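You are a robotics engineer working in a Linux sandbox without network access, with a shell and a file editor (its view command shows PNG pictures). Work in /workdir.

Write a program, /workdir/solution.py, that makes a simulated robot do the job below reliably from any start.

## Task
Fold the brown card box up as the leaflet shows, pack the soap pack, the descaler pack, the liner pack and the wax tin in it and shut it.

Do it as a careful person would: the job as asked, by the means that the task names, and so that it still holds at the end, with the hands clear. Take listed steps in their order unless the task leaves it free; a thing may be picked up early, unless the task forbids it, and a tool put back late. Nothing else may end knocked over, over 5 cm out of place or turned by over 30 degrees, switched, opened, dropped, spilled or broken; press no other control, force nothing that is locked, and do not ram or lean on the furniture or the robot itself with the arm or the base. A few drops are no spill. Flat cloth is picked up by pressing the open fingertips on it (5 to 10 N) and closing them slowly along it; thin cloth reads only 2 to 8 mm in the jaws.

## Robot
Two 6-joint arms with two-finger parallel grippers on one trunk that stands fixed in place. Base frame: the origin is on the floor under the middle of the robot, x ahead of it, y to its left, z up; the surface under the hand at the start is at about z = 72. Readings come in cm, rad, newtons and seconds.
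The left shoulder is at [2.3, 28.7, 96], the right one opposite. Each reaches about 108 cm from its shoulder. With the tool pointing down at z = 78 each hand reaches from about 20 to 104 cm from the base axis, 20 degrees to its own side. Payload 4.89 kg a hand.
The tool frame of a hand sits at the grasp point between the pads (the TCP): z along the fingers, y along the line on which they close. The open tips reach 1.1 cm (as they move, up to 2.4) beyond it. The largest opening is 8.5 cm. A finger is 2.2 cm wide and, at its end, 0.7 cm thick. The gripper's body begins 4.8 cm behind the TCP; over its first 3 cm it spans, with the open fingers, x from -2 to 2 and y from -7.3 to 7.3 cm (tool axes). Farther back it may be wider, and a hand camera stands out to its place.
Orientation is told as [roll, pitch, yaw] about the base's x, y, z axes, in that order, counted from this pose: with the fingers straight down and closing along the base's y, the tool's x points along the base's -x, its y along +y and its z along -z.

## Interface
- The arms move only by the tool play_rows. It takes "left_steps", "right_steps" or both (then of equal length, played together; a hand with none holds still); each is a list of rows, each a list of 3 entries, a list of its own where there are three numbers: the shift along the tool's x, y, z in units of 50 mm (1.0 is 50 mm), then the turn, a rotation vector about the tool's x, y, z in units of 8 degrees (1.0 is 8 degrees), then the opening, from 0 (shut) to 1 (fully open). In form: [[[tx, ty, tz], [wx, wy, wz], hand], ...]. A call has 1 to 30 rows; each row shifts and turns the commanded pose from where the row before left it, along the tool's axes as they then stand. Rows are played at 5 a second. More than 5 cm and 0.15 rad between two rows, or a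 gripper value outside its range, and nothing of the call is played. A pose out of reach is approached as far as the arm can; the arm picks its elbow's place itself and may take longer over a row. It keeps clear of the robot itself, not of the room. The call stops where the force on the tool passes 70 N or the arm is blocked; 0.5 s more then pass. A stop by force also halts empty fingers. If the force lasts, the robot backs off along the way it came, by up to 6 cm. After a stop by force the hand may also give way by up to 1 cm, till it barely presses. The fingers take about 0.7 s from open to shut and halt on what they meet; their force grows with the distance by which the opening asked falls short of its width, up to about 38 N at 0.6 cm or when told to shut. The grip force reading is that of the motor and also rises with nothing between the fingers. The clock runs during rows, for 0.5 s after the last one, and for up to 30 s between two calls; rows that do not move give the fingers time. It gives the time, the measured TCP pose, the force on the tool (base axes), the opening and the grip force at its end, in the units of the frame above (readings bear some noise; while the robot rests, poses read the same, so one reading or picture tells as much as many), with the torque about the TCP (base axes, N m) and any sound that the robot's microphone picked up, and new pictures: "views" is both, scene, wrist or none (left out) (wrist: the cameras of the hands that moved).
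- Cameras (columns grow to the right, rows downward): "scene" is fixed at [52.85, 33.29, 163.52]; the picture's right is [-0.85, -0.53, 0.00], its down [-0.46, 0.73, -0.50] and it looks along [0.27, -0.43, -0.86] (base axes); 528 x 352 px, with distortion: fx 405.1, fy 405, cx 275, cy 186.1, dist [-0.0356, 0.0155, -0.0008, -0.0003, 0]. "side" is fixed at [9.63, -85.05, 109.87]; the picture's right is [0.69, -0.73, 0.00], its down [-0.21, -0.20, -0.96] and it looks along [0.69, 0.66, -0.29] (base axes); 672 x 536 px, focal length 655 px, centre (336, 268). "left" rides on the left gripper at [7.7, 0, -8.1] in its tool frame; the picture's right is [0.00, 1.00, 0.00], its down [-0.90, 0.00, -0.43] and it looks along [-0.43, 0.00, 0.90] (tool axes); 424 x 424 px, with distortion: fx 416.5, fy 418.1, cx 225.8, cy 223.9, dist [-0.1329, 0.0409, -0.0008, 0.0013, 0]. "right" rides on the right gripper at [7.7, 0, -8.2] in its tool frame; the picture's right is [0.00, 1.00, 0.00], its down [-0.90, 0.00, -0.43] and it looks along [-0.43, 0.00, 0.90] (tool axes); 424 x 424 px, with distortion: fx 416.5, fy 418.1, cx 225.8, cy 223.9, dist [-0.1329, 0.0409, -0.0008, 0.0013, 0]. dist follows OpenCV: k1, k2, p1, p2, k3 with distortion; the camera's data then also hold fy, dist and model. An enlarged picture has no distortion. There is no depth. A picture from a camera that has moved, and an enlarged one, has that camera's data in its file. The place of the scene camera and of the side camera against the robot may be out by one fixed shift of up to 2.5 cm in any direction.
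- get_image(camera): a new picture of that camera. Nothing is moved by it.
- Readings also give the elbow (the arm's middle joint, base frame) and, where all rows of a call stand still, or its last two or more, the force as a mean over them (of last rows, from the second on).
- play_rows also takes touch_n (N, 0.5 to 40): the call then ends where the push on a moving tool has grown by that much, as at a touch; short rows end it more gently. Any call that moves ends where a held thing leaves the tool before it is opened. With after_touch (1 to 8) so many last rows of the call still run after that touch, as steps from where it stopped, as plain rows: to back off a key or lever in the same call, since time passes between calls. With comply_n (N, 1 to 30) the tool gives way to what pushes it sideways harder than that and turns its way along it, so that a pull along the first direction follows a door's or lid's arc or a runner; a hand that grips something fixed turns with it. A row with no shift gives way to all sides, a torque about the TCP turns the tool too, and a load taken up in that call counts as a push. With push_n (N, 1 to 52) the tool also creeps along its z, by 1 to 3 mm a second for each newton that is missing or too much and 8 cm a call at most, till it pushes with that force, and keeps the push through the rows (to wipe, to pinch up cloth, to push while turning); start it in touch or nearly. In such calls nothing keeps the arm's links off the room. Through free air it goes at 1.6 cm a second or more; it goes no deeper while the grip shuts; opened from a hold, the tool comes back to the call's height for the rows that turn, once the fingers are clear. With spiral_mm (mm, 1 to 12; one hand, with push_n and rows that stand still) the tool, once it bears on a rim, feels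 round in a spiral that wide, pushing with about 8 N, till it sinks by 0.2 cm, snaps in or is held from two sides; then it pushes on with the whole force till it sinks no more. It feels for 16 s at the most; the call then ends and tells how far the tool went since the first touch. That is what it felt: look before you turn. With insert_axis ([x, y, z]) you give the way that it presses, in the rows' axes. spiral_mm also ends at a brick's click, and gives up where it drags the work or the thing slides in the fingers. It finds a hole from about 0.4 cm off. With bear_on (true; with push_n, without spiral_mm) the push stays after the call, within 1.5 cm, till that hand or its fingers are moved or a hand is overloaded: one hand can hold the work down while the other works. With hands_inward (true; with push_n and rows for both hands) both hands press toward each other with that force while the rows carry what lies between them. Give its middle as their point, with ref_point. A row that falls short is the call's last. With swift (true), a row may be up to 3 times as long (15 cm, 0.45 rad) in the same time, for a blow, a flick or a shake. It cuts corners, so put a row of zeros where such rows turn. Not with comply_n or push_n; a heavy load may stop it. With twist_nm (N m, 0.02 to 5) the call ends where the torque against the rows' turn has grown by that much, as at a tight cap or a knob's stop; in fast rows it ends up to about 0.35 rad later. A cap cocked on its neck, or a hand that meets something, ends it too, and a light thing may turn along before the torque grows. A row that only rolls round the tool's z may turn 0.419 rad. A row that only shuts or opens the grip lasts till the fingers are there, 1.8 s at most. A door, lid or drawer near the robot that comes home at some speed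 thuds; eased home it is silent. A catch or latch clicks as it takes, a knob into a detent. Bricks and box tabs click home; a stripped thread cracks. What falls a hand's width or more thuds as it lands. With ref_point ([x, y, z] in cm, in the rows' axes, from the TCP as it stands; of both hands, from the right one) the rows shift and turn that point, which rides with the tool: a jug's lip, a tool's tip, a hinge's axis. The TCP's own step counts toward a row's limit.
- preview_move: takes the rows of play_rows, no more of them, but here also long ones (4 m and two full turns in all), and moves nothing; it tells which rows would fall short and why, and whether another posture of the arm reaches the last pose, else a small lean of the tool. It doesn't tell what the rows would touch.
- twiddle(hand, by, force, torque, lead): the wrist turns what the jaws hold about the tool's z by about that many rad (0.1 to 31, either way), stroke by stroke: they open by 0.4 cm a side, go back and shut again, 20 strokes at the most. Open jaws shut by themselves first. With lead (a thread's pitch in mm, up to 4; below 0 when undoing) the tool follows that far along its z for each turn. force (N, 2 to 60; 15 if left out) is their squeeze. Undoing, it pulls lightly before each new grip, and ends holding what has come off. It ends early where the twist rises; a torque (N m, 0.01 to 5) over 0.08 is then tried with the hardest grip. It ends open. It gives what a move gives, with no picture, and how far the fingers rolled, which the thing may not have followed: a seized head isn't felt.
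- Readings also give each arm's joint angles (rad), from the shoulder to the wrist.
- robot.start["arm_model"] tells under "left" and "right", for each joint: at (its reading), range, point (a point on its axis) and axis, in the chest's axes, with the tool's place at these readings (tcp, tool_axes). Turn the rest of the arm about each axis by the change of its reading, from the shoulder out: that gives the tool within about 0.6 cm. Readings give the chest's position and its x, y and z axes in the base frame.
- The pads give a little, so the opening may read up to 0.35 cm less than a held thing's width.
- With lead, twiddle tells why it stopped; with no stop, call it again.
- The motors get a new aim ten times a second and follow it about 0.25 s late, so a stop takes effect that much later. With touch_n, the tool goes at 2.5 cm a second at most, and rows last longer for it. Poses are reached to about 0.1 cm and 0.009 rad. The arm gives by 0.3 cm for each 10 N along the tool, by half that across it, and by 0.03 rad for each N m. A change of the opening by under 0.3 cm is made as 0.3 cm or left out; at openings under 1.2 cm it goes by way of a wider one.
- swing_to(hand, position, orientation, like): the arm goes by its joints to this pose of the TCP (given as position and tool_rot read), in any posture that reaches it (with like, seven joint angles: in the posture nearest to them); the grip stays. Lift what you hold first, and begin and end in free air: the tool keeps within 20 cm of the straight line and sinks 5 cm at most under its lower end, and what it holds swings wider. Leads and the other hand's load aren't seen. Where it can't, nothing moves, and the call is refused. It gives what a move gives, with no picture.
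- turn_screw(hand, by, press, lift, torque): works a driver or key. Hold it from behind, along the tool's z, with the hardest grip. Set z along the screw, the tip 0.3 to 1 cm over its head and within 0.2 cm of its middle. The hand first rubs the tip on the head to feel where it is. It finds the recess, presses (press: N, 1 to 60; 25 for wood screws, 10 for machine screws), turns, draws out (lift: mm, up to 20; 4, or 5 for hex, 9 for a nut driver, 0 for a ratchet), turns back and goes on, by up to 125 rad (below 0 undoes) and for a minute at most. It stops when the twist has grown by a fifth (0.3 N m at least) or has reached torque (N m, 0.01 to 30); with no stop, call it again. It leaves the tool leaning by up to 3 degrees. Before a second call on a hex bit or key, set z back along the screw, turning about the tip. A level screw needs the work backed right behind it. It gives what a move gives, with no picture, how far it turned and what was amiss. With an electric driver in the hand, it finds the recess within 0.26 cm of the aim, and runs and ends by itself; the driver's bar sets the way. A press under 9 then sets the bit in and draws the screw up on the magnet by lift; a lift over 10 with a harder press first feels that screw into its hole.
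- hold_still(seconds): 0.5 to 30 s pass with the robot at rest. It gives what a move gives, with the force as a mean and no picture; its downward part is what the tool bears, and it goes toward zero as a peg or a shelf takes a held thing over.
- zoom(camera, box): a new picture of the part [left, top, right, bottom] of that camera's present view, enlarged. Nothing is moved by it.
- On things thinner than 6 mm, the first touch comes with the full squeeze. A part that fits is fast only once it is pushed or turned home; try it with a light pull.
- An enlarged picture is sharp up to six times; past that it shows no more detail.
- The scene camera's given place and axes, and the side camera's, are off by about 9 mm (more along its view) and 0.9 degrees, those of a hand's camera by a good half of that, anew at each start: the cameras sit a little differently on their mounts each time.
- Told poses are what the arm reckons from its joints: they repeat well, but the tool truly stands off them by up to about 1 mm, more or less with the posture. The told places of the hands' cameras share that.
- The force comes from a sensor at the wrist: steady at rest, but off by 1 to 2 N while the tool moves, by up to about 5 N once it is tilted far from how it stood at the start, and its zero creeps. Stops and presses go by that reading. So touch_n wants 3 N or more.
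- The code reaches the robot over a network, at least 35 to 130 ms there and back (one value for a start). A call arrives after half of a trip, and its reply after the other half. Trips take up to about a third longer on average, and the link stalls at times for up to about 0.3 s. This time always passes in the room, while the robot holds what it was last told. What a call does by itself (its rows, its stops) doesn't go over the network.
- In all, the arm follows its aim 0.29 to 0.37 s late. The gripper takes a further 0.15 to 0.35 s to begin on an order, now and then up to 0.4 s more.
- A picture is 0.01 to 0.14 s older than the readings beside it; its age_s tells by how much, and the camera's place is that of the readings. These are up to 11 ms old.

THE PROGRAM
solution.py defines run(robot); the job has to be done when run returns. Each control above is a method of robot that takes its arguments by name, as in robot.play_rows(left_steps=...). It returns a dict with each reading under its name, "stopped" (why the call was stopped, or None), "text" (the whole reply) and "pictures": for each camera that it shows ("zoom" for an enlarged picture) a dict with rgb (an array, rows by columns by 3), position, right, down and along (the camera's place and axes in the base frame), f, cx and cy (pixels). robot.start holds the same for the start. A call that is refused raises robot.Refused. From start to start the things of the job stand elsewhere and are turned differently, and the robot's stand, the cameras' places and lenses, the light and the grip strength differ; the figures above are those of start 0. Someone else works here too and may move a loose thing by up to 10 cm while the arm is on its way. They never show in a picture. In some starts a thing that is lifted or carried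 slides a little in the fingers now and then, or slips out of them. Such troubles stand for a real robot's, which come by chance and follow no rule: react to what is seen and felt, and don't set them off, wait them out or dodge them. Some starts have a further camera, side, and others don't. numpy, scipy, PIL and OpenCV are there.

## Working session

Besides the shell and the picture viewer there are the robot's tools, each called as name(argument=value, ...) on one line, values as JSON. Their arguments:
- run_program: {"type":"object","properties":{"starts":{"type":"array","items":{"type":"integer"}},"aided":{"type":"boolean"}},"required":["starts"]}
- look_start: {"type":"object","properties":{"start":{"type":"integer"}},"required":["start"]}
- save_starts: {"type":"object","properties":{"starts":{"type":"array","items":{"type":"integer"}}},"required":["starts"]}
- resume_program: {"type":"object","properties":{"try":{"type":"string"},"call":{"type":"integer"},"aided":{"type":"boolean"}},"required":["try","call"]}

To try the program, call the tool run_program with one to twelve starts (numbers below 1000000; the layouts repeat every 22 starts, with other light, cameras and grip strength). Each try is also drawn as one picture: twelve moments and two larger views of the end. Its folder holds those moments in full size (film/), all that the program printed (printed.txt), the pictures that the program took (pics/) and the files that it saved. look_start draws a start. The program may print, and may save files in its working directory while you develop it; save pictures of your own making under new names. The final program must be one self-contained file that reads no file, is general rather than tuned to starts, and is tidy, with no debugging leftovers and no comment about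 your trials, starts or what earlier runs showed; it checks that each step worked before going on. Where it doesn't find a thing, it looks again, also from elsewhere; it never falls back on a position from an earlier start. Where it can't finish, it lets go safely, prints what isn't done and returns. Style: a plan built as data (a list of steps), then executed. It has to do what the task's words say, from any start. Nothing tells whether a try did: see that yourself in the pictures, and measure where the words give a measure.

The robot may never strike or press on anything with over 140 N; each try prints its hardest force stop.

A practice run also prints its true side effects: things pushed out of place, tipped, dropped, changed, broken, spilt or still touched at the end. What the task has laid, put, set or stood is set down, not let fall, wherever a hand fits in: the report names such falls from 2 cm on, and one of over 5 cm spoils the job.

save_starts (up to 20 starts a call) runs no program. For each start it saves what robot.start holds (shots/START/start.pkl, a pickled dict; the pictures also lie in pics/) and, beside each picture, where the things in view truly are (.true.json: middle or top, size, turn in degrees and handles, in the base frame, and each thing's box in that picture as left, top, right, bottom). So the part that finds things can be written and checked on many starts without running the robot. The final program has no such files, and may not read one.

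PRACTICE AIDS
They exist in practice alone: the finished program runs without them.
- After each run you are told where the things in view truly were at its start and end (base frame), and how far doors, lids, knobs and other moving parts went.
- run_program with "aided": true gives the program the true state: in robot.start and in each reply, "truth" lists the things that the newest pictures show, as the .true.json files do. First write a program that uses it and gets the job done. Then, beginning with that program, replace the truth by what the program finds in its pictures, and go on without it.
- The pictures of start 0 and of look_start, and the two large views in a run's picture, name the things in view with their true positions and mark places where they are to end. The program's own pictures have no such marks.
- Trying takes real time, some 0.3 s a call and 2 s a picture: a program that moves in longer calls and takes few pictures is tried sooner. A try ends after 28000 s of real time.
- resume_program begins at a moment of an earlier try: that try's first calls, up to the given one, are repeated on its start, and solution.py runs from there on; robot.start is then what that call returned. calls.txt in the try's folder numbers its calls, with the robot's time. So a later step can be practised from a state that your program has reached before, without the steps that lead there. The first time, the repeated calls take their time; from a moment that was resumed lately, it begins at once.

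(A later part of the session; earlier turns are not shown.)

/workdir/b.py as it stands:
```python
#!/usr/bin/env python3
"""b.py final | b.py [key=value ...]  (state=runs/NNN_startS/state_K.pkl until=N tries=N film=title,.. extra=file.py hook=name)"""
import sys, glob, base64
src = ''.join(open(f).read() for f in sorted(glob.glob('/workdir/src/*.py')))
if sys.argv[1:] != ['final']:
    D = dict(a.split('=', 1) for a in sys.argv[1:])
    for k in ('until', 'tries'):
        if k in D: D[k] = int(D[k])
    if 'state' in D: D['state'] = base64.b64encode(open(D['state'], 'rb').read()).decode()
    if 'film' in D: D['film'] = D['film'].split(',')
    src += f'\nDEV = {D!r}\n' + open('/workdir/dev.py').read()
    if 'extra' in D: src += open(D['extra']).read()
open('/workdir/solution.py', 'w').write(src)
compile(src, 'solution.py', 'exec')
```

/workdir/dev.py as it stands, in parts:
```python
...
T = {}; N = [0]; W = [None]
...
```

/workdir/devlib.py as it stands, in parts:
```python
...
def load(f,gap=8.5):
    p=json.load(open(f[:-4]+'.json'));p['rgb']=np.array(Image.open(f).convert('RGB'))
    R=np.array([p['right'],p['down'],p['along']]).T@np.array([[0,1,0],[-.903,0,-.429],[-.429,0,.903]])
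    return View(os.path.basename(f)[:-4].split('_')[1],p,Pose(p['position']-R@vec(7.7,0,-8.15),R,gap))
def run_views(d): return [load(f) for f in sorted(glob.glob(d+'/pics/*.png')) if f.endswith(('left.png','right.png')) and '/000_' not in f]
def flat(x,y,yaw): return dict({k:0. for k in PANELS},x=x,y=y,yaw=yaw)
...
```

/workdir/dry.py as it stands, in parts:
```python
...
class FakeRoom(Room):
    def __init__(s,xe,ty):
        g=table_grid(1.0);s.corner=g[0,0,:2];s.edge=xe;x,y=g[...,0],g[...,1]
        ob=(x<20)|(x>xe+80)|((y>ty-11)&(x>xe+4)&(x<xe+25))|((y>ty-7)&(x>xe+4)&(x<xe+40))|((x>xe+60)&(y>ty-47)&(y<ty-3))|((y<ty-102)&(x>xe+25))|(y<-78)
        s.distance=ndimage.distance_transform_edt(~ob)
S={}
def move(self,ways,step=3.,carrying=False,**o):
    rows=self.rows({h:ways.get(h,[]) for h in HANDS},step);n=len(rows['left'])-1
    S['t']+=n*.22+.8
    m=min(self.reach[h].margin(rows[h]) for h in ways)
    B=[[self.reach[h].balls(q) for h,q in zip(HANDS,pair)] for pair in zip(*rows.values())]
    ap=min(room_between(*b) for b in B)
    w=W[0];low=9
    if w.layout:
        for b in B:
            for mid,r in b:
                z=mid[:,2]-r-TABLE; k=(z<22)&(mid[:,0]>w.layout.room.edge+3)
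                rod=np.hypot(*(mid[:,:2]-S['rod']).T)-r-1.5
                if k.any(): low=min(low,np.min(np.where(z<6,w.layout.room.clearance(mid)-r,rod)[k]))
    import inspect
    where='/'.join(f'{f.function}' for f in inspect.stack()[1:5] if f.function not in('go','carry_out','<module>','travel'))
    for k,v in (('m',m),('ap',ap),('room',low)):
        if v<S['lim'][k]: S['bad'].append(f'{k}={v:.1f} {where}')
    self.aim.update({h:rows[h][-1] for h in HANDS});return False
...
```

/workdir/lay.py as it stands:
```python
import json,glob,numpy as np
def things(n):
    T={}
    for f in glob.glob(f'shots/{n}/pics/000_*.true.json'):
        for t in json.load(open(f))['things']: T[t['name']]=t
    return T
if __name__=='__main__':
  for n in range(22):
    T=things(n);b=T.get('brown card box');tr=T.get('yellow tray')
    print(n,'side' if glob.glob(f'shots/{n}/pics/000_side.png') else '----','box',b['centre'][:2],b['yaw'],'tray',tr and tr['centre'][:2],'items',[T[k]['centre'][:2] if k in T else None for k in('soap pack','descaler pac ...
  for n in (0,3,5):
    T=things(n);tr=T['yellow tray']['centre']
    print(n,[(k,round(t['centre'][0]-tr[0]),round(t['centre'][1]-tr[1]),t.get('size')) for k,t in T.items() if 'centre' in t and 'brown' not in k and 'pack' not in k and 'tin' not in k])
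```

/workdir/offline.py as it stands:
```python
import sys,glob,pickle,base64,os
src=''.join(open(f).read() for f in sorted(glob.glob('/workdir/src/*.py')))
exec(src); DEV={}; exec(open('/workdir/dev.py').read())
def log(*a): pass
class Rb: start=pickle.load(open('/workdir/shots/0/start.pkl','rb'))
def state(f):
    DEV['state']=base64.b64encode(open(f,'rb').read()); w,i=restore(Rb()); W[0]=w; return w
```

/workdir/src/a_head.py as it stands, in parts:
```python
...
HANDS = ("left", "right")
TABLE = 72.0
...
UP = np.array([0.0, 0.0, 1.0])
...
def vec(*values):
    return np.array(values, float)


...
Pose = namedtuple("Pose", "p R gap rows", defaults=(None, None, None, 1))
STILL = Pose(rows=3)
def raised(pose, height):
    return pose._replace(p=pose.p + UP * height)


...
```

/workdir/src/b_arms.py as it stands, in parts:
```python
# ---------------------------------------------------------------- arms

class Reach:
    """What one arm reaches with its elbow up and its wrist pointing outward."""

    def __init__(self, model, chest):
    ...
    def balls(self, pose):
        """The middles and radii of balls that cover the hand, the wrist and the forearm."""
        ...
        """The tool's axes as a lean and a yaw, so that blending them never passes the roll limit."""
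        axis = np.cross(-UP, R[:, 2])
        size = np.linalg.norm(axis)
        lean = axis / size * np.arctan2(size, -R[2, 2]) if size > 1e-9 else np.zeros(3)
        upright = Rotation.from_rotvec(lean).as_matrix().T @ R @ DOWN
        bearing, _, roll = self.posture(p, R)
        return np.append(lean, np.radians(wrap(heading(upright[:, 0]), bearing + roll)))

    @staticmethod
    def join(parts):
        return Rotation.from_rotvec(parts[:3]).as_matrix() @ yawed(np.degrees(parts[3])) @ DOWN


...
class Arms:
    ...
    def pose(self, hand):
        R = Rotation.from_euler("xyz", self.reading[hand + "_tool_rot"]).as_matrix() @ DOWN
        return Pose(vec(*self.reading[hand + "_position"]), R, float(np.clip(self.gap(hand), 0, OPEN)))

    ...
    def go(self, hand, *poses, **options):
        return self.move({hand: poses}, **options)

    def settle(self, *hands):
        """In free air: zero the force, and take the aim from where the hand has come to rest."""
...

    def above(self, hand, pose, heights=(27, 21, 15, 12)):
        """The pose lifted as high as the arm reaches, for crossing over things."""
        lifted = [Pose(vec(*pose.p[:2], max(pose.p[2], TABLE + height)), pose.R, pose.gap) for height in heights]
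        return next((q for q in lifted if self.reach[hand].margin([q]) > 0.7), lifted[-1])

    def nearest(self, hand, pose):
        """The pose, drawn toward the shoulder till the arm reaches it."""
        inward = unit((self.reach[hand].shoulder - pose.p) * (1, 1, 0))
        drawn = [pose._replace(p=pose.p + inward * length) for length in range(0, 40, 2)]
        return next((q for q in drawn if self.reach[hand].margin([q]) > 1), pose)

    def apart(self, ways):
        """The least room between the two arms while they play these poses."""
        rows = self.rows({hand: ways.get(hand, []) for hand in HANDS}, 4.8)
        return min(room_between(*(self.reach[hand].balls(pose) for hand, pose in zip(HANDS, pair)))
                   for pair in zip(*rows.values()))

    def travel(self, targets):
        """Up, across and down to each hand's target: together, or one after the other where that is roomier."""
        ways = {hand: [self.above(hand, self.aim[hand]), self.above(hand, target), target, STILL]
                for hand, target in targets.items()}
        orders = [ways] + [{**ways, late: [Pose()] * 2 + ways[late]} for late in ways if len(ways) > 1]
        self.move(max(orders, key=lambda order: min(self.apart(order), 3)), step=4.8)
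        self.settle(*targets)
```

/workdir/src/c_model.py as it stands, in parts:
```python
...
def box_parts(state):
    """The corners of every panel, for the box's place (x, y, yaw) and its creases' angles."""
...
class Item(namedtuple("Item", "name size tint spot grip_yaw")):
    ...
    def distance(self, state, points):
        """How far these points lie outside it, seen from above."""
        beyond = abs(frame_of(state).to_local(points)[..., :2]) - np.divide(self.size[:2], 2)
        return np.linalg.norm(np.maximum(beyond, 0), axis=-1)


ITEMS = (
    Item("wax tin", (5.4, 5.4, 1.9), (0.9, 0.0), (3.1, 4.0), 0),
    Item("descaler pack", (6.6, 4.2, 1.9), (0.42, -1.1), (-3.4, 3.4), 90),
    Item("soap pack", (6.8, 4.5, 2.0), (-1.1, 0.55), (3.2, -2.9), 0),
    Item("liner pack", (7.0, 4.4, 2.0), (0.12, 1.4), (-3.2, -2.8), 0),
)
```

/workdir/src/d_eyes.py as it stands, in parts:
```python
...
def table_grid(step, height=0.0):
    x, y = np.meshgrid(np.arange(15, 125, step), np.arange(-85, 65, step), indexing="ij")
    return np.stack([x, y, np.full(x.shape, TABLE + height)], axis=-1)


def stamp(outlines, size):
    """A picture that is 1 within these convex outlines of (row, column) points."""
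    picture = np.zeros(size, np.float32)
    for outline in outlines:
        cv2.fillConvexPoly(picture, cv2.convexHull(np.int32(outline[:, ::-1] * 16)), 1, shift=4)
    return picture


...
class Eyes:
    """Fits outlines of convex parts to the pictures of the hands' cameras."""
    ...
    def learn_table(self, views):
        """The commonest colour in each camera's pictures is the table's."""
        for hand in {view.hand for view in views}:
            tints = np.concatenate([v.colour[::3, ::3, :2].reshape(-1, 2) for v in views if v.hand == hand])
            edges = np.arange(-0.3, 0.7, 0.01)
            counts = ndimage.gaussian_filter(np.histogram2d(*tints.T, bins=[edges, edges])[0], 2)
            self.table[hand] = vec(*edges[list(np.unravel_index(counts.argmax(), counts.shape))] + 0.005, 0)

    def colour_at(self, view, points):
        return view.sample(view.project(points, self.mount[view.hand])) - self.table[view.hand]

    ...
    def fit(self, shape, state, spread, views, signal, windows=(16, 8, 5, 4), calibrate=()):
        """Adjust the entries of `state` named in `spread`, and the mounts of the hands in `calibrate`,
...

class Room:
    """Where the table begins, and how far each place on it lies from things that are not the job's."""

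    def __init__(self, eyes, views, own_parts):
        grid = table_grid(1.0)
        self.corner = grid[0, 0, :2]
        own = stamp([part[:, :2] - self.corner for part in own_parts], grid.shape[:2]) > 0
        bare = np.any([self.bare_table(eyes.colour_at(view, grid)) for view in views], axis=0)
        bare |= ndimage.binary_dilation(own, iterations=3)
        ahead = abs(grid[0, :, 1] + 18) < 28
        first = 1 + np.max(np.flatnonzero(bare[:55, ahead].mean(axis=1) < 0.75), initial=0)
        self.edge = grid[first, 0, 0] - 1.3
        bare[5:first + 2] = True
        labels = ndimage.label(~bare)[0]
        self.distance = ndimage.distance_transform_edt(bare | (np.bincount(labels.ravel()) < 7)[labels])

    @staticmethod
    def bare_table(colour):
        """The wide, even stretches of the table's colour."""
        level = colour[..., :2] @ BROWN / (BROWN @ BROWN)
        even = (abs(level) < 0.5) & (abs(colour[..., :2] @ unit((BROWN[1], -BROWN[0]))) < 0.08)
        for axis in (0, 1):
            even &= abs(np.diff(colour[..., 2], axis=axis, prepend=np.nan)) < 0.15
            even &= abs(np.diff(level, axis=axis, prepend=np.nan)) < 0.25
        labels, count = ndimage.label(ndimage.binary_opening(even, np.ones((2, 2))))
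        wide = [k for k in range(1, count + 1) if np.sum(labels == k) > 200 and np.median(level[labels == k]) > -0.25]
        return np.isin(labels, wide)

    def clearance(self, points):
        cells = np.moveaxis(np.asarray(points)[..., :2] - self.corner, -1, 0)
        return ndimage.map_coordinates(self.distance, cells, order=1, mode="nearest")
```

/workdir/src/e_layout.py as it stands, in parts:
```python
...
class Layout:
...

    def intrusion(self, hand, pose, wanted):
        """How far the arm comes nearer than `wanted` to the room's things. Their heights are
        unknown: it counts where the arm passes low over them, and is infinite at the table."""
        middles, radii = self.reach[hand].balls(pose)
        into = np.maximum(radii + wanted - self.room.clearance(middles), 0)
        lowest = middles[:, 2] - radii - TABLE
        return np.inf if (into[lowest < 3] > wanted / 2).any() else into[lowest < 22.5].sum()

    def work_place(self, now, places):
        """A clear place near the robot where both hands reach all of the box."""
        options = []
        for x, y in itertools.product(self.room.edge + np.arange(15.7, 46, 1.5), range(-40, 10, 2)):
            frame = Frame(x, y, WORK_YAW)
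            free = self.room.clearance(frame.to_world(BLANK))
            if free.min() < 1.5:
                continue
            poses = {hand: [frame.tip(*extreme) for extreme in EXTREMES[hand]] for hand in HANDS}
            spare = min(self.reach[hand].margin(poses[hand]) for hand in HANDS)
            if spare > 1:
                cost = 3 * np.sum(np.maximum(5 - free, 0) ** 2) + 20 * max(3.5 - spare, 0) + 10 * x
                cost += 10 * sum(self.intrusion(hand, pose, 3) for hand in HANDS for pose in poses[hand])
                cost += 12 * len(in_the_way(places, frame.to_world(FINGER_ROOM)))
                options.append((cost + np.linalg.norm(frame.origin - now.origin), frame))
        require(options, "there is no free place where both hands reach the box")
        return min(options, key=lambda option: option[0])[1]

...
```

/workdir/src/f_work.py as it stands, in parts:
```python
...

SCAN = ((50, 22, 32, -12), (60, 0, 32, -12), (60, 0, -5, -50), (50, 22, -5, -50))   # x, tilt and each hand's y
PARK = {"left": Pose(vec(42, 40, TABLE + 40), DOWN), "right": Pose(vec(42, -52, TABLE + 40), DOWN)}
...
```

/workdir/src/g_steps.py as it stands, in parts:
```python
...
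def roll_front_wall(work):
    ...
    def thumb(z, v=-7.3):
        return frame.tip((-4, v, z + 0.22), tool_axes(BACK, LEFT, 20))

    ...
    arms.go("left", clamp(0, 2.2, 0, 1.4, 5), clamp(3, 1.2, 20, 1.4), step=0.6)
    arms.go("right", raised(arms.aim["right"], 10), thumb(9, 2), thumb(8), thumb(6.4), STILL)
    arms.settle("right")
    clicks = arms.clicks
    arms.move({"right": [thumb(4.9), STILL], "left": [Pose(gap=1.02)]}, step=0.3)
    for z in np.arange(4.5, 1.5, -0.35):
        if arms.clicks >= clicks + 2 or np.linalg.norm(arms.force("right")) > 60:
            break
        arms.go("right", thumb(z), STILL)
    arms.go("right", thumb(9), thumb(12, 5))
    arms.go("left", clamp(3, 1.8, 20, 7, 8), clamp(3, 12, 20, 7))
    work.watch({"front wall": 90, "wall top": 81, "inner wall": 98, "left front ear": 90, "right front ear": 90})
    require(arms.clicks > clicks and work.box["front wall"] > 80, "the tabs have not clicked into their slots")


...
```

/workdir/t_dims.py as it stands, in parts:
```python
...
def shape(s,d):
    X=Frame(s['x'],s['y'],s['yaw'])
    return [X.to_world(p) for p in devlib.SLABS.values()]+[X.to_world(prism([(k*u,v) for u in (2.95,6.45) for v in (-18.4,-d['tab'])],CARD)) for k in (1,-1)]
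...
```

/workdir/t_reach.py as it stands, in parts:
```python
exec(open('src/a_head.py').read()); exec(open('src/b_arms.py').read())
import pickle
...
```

```bash
cd /workdir; python3 - <<'EOF'
s=open('src/d_eyes.py').read()
i=s.index('class Room:');j=s.index('    @staticmethod\n    def bare_table')
s=s[:i]+'''class Room:
    """Where the table begins, and how far each place over it lies from things that are not the job's.
    A place is free if bare table is seen through it in any picture."""

    LAYER = 5.0

    def __init__(self, eyes, views, own_parts):
        grid = table_grid(1.0)
        self.corner = grid[0, 0, :2]
        bare = [self.bare_table(eyes.colour_at(view, grid)) for view in views]
        own = stamp([part[:, :2] - self.corner for part in own_parts], grid.shape[:2]) > 0
        free = np.any(bare, axis=0) | ndimage.binary_dilation(own, iterations=3)
        ahead = abs(grid[0, :, 1] + 18) < 28
        first = 1 + np.max(np.flatnonzero(free[:55, ahead].mean(axis=1) < 0.75), initial=0)
        self.edge = grid[first, 0, 0] - 1.3
        free[5:first + 2] = True
        labels = ndimage.label(~free)[0]
        free |= (np.bincount(labels.ravel()) < 7)[labels]
        layers = [ndimage.distance_transform_edt(free)]
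        for height in self.LAYER * np.arange(1, 6):
            for view, seen in zip(views, bare):
                eye = view.position - UP * TABLE
                behind = eye + (grid - UP * TABLE - eye) * eye[2] / (eye[2] - height)
                free |= ndimage.map_coordinates(seen, np.moveaxis(behind[..., :2] - self.corner, -1, 0), order=0)
            layers.append(ndimage.distance_transform_edt(free))
        self.distance = np.array(layers + [np.full(free.shape, 50.0)])

'''+s[j:]
i=s.index('    def clearance(')
s=s[:i]+'''    def clearance(self, points):
        x, y, z = np.moveaxis(np.asarray(points) - (*self.corner, TABLE), -1, 0)
        return ndimage.map_coordinates(self.distance, [z // self.LAYER, x, y], order=1, mode="nearest")


'''
open('src/d_eyes.py','w').write(s)
s=open('src/e_layout.py').read()
i=s.index('    def intrusion(');j=s.index('    def work_place(')
s=s[:i]+'''    def intrusion(self, hand, pose, wanted):
        """How far the arm comes nearer than `wanted` to the room's things; infinite if it does low down."""
        middles, radii = self.reach[hand].balls(pose)
        into = np.maximum(radii + wanted - self.room.clearance(middles - UP * radii[:, None]), 0)
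        return np.inf if (into[middles[:, 2] - radii < TABLE + 3] > wanted / 2).any() else into.sum()

'''+s[j:]
open('src/e_layout.py','w').write(s)
s=open('src/b_arms.py').read()
i=s.index('    def travel(')
s=s[:i]+'''    def ascent(self, hand, pose):
        """The way up from a pose to the height at which the hand crosses over things."""
        above = self.above(hand, pose)
        if above.p[2] >= TABLE + CROSSING:
            return [above]
        return [above, self.nearest(hand, raised(above, TABLE + CROSSING - above.p[2]))]

    def travel(self, targets):
        """Up, across and down to each hand's target: together, or one after the other where that is roomier."""
        ways = {hand: self.ascent(hand, self.aim[hand]) + self.ascent(hand, target)[::-1] + [target, STILL]
                for hand, target in targets.items()}
        orders = [ways] + [{**ways, late: [Pose()] * 2 + ways[late]} for late in ways if len(ways) > 1]
        self.move(max(orders, key=lambda order: min(self.apart(order), 3)), step=4.8)
        self.settle(*targets)


'''
s=s.replace('''    def above(self, hand, pose, heights=(27, 21, 15, 12)):
        """The pose lifted as high as the arm reaches, for crossing over things."""
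        lifted = [Pose(vec(*pose.p[:2], max(pose.p[2], TABLE + height)), pose.R, pose.gap) for height in heights]
''','''    def above(self, hand, pose):
        """The pose lifted to the crossing height, or as far as the arm reaches."""
        lifted = [Pose(vec(*pose.p[:2], max(pose.p[2], TABLE + z)), pose.R, pose.gap) for z in (CROSSING, 21, 15, 12)]
''').replace('''# ---------------------------------------------------------------- arms
''','''# ---------------------------------------------------------------- arms

CROSSING = 27.0

''')
open('src/b_arms.py','w').write(s)
s=open('src/f_work.py').read()
s=s.replace("(60, 0, -5, -50), (50, 22, -5, -50)","(60, 0, -5, -56), (50, 22, -5, -56)")
open('src/f_work.py','w').write(s)
s=open('dry.py').read()
s=s.replace("s.distance=ndimage.distance_transform_edt(~ob)","tall=(x<20)|(np.hypot(x-xe-33.4,y-ty+2.3)<2)|((x>xe+60)&(y>ty-47)&(y<ty-3))|(y<-82)|(y>58)\n        e=ndimage.distance_transform_edt\n        s.distance=np.array([e(~ob),e(~ob)]+[e(~tall)]*4+[x*0+50])")
s=s.replace("np.where(z<6,w.layout.room.clearance(mid)-r,rod)","np.where(z<6,w.layout.room.clearance(mid*(1,1,0))-r,rod)")
open('dry.py','w').write(s)
EOF
cat > t_map.py <<'EOF'
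from devlib import *
ims=[]
for n in (14,17,7,2):
    d=f'runs/043_start{n}';vs=run_views(d);T=json.load(open(d+'/truth.json'));b=T['brown card box']
    E=Eyes();E.learn_table([vs[i] for i in (2,3,4,5)]);t=time.time()
    s=flat(*b['centre'][:2],b['yaw'])
    s,q=E.fit(box_parts,s,dict(x=2,y=2,yaw=3),vs,brownness,calibrate=HANDS)
    parts=box_parts(s)
    for it in ITEMS: parts+=it.parts(dict(x=T[it.name]['centre'][0],y=T[it.name]['centre'][1],yaw=T[it.name]['yaw']))
    R=Room(E,vs[:8],parts);print('edge',R.edge,T.get('lift rod'))
    h=(R.distance[:6]==0).sum(0);im=cv2.applyColorMap(np.uint8(h*42),cv2.COLORMAP_JET)[...,::-1].copy()
    if 'lift rod' in T: c=np.int32(np.array(T['lift rod']['centre'][:2])-R.corner);im[c[0]-4,c[1]]=255;im[c[0]+4,c[1]]=255
    ims.append(cv2.resize(im[::-1,::-1],None,fx=4,fy=4,interpolation=0))
Image.fromarray(np.vstack([np.hstack(ims[:2]),np.hstack(ims[2:])])).save('v/m.png')
EOF
python3 t_map.py
```

```text
edge 25.7 {'name': 'lift rod', 'centre': [58.4, 29.7, 82.8], 'size': [1.2, 1.2, 20.0], 'yaw': -90.0, 'tilt': 2, 'foot_top_z': [72.8, 92.8]}
edge 50.7 {'name': 'lift rod', 'centre': [83.4, 24.7, 82.8], 'size': [1.2, 1.2, 20.0], 'yaw': -90.0, 'tilt': 2, 'foot_top_z': [72.8, 92.8]}
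edge 55.7 {'name': 'lift rod', 'centre': [88.4, 39.7, 82.8], 'size': [1.2, 1.2, 20.0], 'yaw': -90.0, 'tilt': 2, 'foot_top_z': [72.8, 92.8]}
edge 49.7 {'name': 'lift rod', 'centre': [83.4, 34.7, 82.8], 'size': [1.2, 1.2, 20.0], 'yaw': -90.0, 'tilt': 2, 'foot_top_z': [72.8, 92.8]}
```

View /workdir/v/m.png

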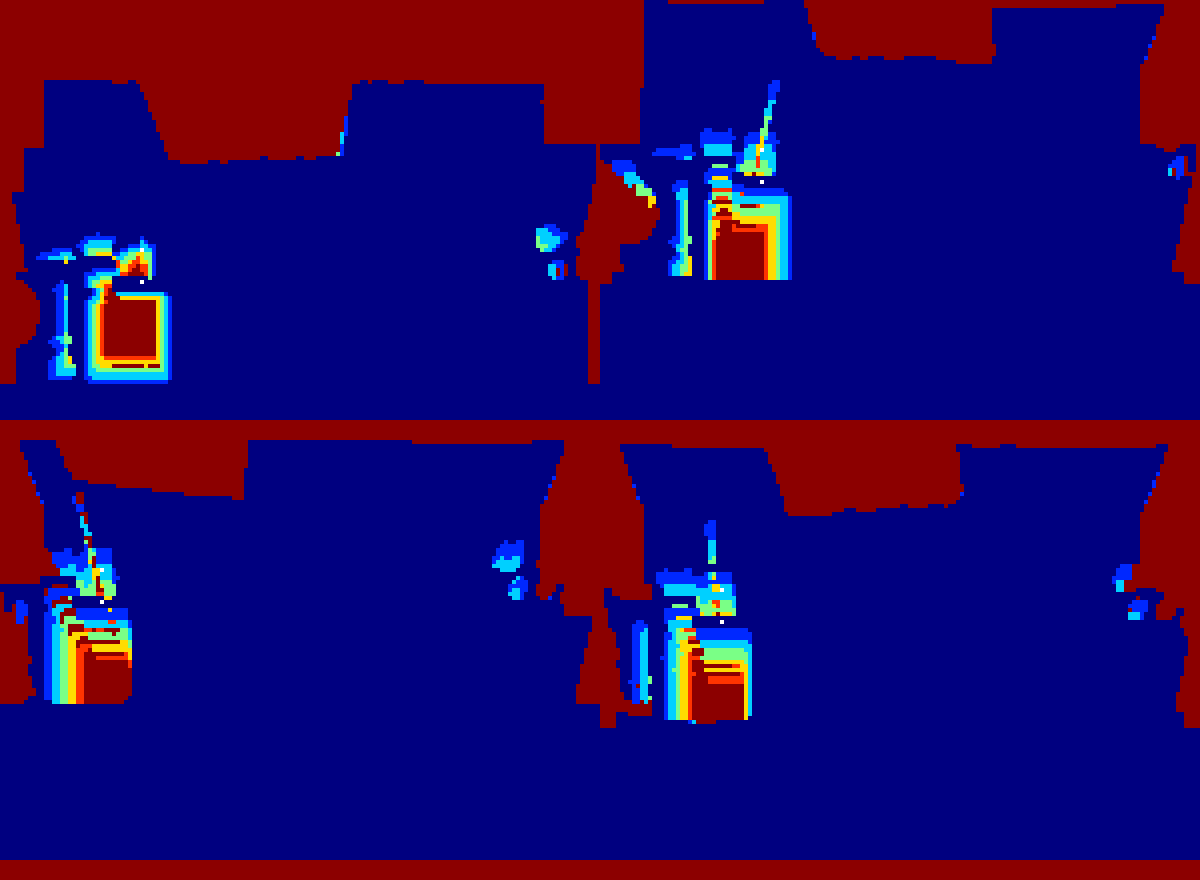

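```bash
cd /workdir; python3 - <<'EOF'
s=open('src/g_steps.py').read()
s=s.replace('''        arms.go("right", thumb(z), STILL)
''','''        arms.go("right", thumb(z), STILL)
    for gap in (1.5, 0, 1.5, 0):
        if arms.clicks < clicks + 2:
            arms.go("left", Pose(gap=gap, rows=6))
''')
open('src/g_steps.py','w').write(s)
EOF
timeout 200 python3 dry.py 14 2 20 9; ./b.py tries=2
```

```text
14 xe=25 [55.7 -8. ] t=921 wal0 del0 sor0 lil0 wal0 der0 sor0 lil0 cpu=7 ['room=-1.3 hold/raise_side', 'room=-1.3 raise_edge/raise_side', 'room=-1.1 raise_edge/raise_side', 'room=-0.9 raise_edge/raise_side', 'room=-0.6 raise_edge/raise_side', 'room=-1.3 raise_side', 'room=-1.3 watch/raise_side']
2 xe=50 [ 65.7 -10. ] t=910 wal20 wal0 del0 sol32 sol0 lir20 lir0 cpu=7 ['room=-4.3 take/take/pack', 'room=-1.8 take/take/pack']
20 xe=50 [ 65.7 -10. ] t=866 lil0 wal0 del32 del0 sol0 lil0 cpu=6 ['room=0.0 take/take/pack', 'room=-1.8 take/take/pack']
9 xe=35 [53.8  0. ] t=852 lil0 wal0 del0 sol0 lil0 cpu=5 ['m=0.3 shut_lid']
```

run_program(starts=[14,17,7,2,1,5,9,20,15,8,0,3], aided=true)

```text
start 14: the program ran to its end; ended at 599 s after 245 calls; force stops 1, the hardest at 70 N; side effects: none; picture: runs/045_start14/film.png
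truly, at the start (base frame, cm): brown card box middle [61.3, -37.3, 72.1], turned 72.0 degrees; soap pack middle [67.3, 5.7, 73.0], turned -158.0 degrees; brown card box inside top [61.1, -37.2, 72.3], turned 72.0 degrees; descaler pack middle [75.0, -12.2, 72.9], turned -63.0 degrees; liner pack middle [66.5, -15.5, 73.0], turned -63.0 degrees; wax tin middle [66.7, -5.5, 72.9], turned -19.0 degrees; brown card box left back ear middle [47.5, -44.4, 72.1], turned to 0.0 degrees (shut 90.0, open 0.0); lift rod middle [58.4, 29.7, 82.8], turned -90.0 degrees; brown card box left lid wing middle [37.7, -40.0, 72.1], turned to 0.0 degrees (shut 90.0, open 0.0); brown card box left side middle [57.8, -47.8, 72.1], turned to 0.0 degrees (shut 90.0, open 0.0); brown card box back wall middle [51.0, -33.8, 72.1], turned to -0.0 degrees (shut 90.0, open 0.0); brown card box lid middle [41.2, -30.5, 72.1], turned to 0.0 degrees (shut 90.0, open 0.0); rod stand middle [58.3, 29.5, 75.0], turned -90.0 degrees; brown card box left front ear middle [68.2, -51.3, 72.1], turned to -0.0 degrees (shut 90.0, open 0.0); brown card box lid flap middle [31.8, -27.4, 72.1], turned to 0.0 degrees (shut 90.0, open 0.0); brown card box right back ear middle [54.5, -23.3, 72.1], turned to 0.0 degrees (shut 90.0, open 0.0)
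truly, at the end (base frame, cm): brown card box middle [58.4, -22.8, 72.2], turned -177.0 degrees; soap pack middle [67.3, 5.7, 73.0], turned -158.0 degrees; brown card box inside top [58.5, -23.0, 72.3], turned -177.0 degrees; descaler pack middle [34.9, -12.7, 72.9], turned -62.0 degrees; liner pack middle [43.0, -0.9, 73.0], turned -50.0 degrees; wax tin middle [71.1, -2.8, 72.9], turned -24.0 degrees; brown card box left back ear middle [64.8, -30.5, 74.6], turned to 92.8 degrees (shut 90.0, open 0.0); brown card box lid middle [59.5, -44.0, 72.1], turned to 0.0 degrees (shut 90.0, open 0.0); brown card box back wall middle [59.0, -33.7, 72.1], turned to -0.0 degrees (shut 90.0, open 0.0); brown card box left lid wing middle [69.6, -43.8, 72.2], turned to 0.0 degrees (shut 90.0, open 0.0); brown card box right back ear middle [52.9, -31.1, 74.6], turned to 92.0 degrees (shut 90.0, open 0.0); brown card box right lid wing middle [49.5, -44.9, 72.2], turned to 0.0 degrees (shut 90.0, open 0.0); brown card box lid flap middle [60.0, -53.9, 72.2], turned to 0.0 degrees (shut 90.0, open 0.0); brown card box left side middle [67.1, -22.4, 74.6], turned to 89.2 degrees (shut 90.0, open 0.0); brown card box right side middle [49.8, -23.3, 74.6], turned to 89.2 degrees (shut 90.0, open 0.0); brown card box wall top middle [58.0, -14.7, 77.0], turned to 90.6 degrees (shut 90.0, open 0.0)
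truly, parts that move: brown card box left back ear turns from 90 (shut) to 0 (open) degrees: 0 at the start, -69.3 to 172 on the way, 92.8 at the end; brown card box left lid wing turns from 90 (shut) to 0 (open) degrees: 0 at the start, 0 to 0 on the way, 0 at the end; brown card box left side turns from 90 (shut) to 0 (open) degrees: 0 at the start, 0 to 158.4 on the way, 89.2 at the end; brown card box back wall turns from 90 (shut) to 0 (open) degrees: -0 at the start, -1 to 5.8 on the way, -0 at the end; brown card box lid turns from 90 (shut) to 0 (open) degrees: 0 at the start, 0 to 0.2 on the way, 0 at the end; brown card box left front ear turns from 90 (shut) to 0 (open) degrees: -0 at the start, -69.4 to 142.4 on the way, 89.6 at the end; brown card box lid flap turns from 90 (shut) to 0 (open) degrees: 0 at the start, 0 to 0 on the way, 0 at the end; brown card box right back ear turns from 90 (shut) to 0 (open) degrees: 0 at the start, -72.7 to 172 on the way, 92 at the end
[0] find the box and the four th
  [18] survey err=(-0.05,-0.12,-0.5)
  home [ 56.4 -22. ] edge 25.7 wax  err=[ 0.1 -0.2  0. ] at [32.   5.   0.9] desc err=[ 0.2 -0.1 -0.4] at [28.3 -5.   0.9] soap err=[ 0.1 -0.3 -0.2] at [42.8  7.9  1. ] line err=[ 0.2 -0.2  0.5] at [22.5  2.   1. ]
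[18] bring the box to where both 
  [23] take wax  err=[ 0.1 -0.2  0. ] at [31.9  5.2  3.9] left tilt 0 w 5.4
  [29] located wax  err=[-0.  -0.2  0. ] at [36.   1.6  0.9]
  [34] take line err=[0.1 0.  0.1] at [22.3  2.1  4. ] left tilt 0 w 4.4
bring the box to where both hands reach it: stopped in row 9 (left hand): the held thing left the tool; the commanded pose is now the measured one
  [41] seen err=(-0.06,-0.16,-0.4)
  [57] located line err=[ 0.  -0.1 -0.3] at [25.  12.9  1. ]
  [62] take line err=[ 0.1 -0.   0.3] at [24.9 13.1  4. ] left tilt 0 w 4.4
  [68] located line err=[ 0.  -0.1  0.8] at [28.9 28.9  1. ]
  [85] seen err=(-0.07,-0.14,-0.2) ls=58/56
  [105] seen err=(0.09,-0.20,-0.7)
  [110] take desc err=[-0.  -0.1 -0.7] at [-18.2 -10.2   3.9] left tilt 0 w 4.2
  [116] located desc err=[ 0.  -0.2 -0.4] at [22.  -9.8  0.9]
[116] raise the right side
  [131] seen err=(0.08,-0.23,-0.6) rs=83/82 rbe=-34/-33 rfe=-34/-34
[131] raise the left side
  [141] seen err=(0.08,-0.23,-0.5) ls=82/81 lbe=-32/-35 lfe=-32/-34
[141] turn the back ears in
  [153] seen err=(0.12,-0.22,-0.5) rbe=73/83 lbe=73/91
[153] turn the front ears in
  [166] seen err=(0.02,-0.23,-0.5) rs=79/78 rfe=74/85 ls=78/77 lfe=74/81
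[166] crease the inner wall
  [181] seen err=(0.08,-0.20,-0.4) fw=5/0 iw=79/82
[181] raise the front wall and loc
raise the front wall and lock it over the ears: stopped in row 9 (left hand): the force on the tool passed its limit at 70 N (the readings are from after the stop); the commanded pose is now the measured one
  [197] seen err=(0.14,-0.20,-0.3) fw=53/0 wt=11/0 rs=83/82 rfe=82/87 ls=82/82 lfe=82/84
  [226] seen err=(0.14,-0.27,-0.2) fw=89/93 wt=91/82 iw=88/98 rs=89/88 rbe=73/89 rfe=90/90 ls=89/90 lfe=90/87
[226] square the back ears
  [238] seen err=(0.18,-0.24,-0.7) rbe=92/97 lbe=93/96
[238] fold the lid's right wing up
fold the lid's right wing up: left hand out of reach, approached as far as the arm can
  [243] seen err=(0.17,-0.23,-0.7)
fold the lid's right wing up: left hand out of reach, approached as far as the arm can
GAVE UP
end 245 calls 2322 s sim 598.9

start 17: the program ran to its end; ended at 539 s after 204 calls; force stops 0; side effects: none; picture: runs/045_start17/film.png
truly, at the start (base frame, cm): brown card box middle [82.7, -30.2, 72.1], turned 86.0 degrees; soap pack middle [94.8, -3.4, 73.0], turned 86.0 degrees; brown card box inside top [82.5, -30.2, 72.3], turned 86.0 degrees; descaler pack middle [75.8, -10.2, 72.9], turned -101.0 degrees; liner pack middle [86.4, -3.4, 73.0], turned -74.0 degrees; wax tin middle [78.6, -1.0, 72.9], turned -89.0 degrees; lift rod middle [83.4, 24.7, 82.8], turned -90.0 degrees; yellow tray middle [64.6, 27.0, 73.4], turned -90.0 degrees; brown card box lid flap middle [51.6, -28.1, 72.1], turned to 0.0 degrees (shut 90.0, open 0.0); brown card box left lid wing middle [60.5, -38.8, 72.1], turned to 0.0 degrees (shut 90.0, open 0.0); brown card box lid middle [61.5, -28.7, 72.1],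 turned to 0.0 degrees (shut 90.0, open 0.0); rod stand middle [83.3, 24.5, 75.0], turned -90.0 degrees; brown card box right lid wing middle [61.9, -18.6, 72.1], turned to 0.0 degrees (shut 90.0, open 0.0); brown card box left back ear middle [71.1, -40.5, 72.1], turned to 0.0 degrees (shut 90.0, open 0.0); brown card box back wall middle [71.8, -29.4, 72.1], turned to -0.0 degrees (shut 90.0, open 0.0); pedal pad middle [79.8, 34.5, 72.5], turned -90.0 degrees
truly, at the end (base frame, cm): brown card box middle [68.7, -14.4, 72.1], turned -176.0 degrees; soap pack middle [94.8, -3.4, 73.0], turned 86.0 degrees; brown card box inside top [68.7, -14.6, 72.3], turned -176.0 degrees; descaler pack middle [90.7, -50.9, 72.9], turned 174.0 degrees; liner pack middle [88.7, -18.5, 73.0], turned -164.0 degrees; wax tin middle [80.7, 4.8, 72.9], turned -86.0 degrees; brown card box left back ear middle [75.1, -21.9, 74.6], turned to 93.1 degrees (shut 90.0, open 0.0); brown card box lid middle [70.1, -35.6, 72.1], turned to 0.0 degrees (shut 90.0, open 0.0); brown card box back wall middle [69.4, -25.3, 72.1], turned to -0.0 degrees (shut 90.0, open 0.0); brown card box right back ear middle [63.3, -22.7, 74.6], turned to 92.5 degrees (shut 90.0, open 0.0); brown card box left lid wing middle [80.1, -35.3, 72.2], turned to 0.0 degrees (shut 90.0, open 0.0); brown card box right lid wing middle [60.0, -36.6, 72.2], turned to 0.0 degrees (shut 90.0, open 0.0); brown card box left side middle [77.4, -13.9, 74.6], turned to 88.9 degrees (shut 90.0, open 0.0); brown card box lid flap middle [70.7, -45.5, 72.2], turned to 0.0 degrees (shut 90.0, open 0.0); brown card box right side middle [60.0, -15.0, 74.6], turned to 88.9 degrees (shut 90.0, open 0.0); brown card box wall top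 middle [68.2, -6.3, 77.1], turned to 86.4 degrees (shut 90.0, open 0.0)
truly, parts that move: brown card box lid flap turns from 90 (shut) to 0 (open) degrees: 0 at the start, 0 to 0 on the way, 0 at the end; brown card box left lid wing turns from 90 (shut) to 0 (open) degrees: 0 at the start, 0 to 0 on the way, 0 at the end; brown card box lid turns from 90 (shut) to 0 (open) degrees: 0 at the start, 0 to 0.2 on the way, 0 at the end; brown card box right lid wing turns from 90 (shut) to 0 (open) degrees: 0 at the start, 0 to 0 on the way, 0 at the end; brown card box left back ear turns from 90 (shut) to 0 (open) degrees: 0 at the start, -69.9 to 172 on the way, 93.1 at the end; brown card box back wall turns from 90 (shut) to 0 (open) degrees: -0 at the start, -0.3 to 0.1 on the way, -0 at the end; brown card box right back ear turns from 90 (shut) to 0 (open) degrees: 0 at the start, -72.1 to 172 on the way, 92.5 at the end; brown card box right side turns from 90 (shut) to 0 (open) degrees: 0 at the start, 0 to 159.1 on the way, 88.9 at the end
[0] find the box and the four th
  [18] survey err=(0.22,-0.07,0.1)
  home [ 66.4 -14. ] edge 50.7 wax  err=[ 0.4 -0.1  0. ] at [28.9  6.3  0.9] desc err=[ 0.3 -0.1 -0. ] at [19.5  8.5  0.9] soap err=[ 0.4 -0.1 -0.8] at [ 27.6 -10.    1. ] line err=[ 0.5 -0.1  0.8] at [27.  -1.6  1. ]
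[18] bring the box to where both 
  [23] take wax  err=[0.3 0.2 0. ] at [28.8  6.3  3.9] right tilt 0 w 5.4
  [29] located wax  err=[0.4 0.1 0. ] at [34.8  4.6  0.9]
  [34] take desc err=[0.1 0.2 0.2] at [19.5  8.4  3.9] right tilt 0 w 4.2
  [40] located desc err=[ 0.3 -0.2  0.2] at [-20.   -9.2   0.9]
  [57] seen err=(0.22,-0.13,0.3) ls=60/57
  [77] seen err=(0.10,-0.03,1.2)
[77] raise the right side
  [94] seen err=(0.06,-0.15,0.9) rs=84/84 rbe=-34/-36 rfe=-34/-36
[94] raise the left side
  [104] seen err=(0.04,-0.13,0.9) ls=83/81 lbe=-33/-31 lfe=-33/-32
[104] turn the back ears in
  [116] seen err=(0.04,-0.14,1.0) rbe=73/85 lbe=75/91
[116] turn the front ears in
  [128] seen err=(0.00,-0.08,1.0) rs=79/79 rfe=75/82 ls=80/78 lfe=74/90
[128] crease the inner wall
  [142] seen err=(-0.11,-0.13,1.6) fw=4/0 iw=79/82
[142] raise the front wall and loc
  [173] seen err=(-0.07,-0.10,0.8) fw=89/92 wt=86/81 iw=93/98 rs=89/91 rfe=90/86 ls=89/86 lfe=90/91
[173] square the back ears
  [185] seen err=(-0.09,-0.14,1.0) rbe=92/96 lbe=93/98
[185] fold the lid's right wing up
fold the lid's right wing up: left hand out of reach, approached as far as the arm can
  [190] seen err=(-0.09,-0.17,1.0)
  [195] take line err=[ 0.1 -0.1 -0.2] at [-19.1  -9.8   4. ] right tilt 0 w 4.4
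  [201] located line err=[ 0.4 -0.2  1.5] at [-19.7   5.7   1. ]
fold the lid's right wing up: left hand out of reach, approached as far as the arm can
GAVE UP
end 204 calls 1979 s sim 539.3

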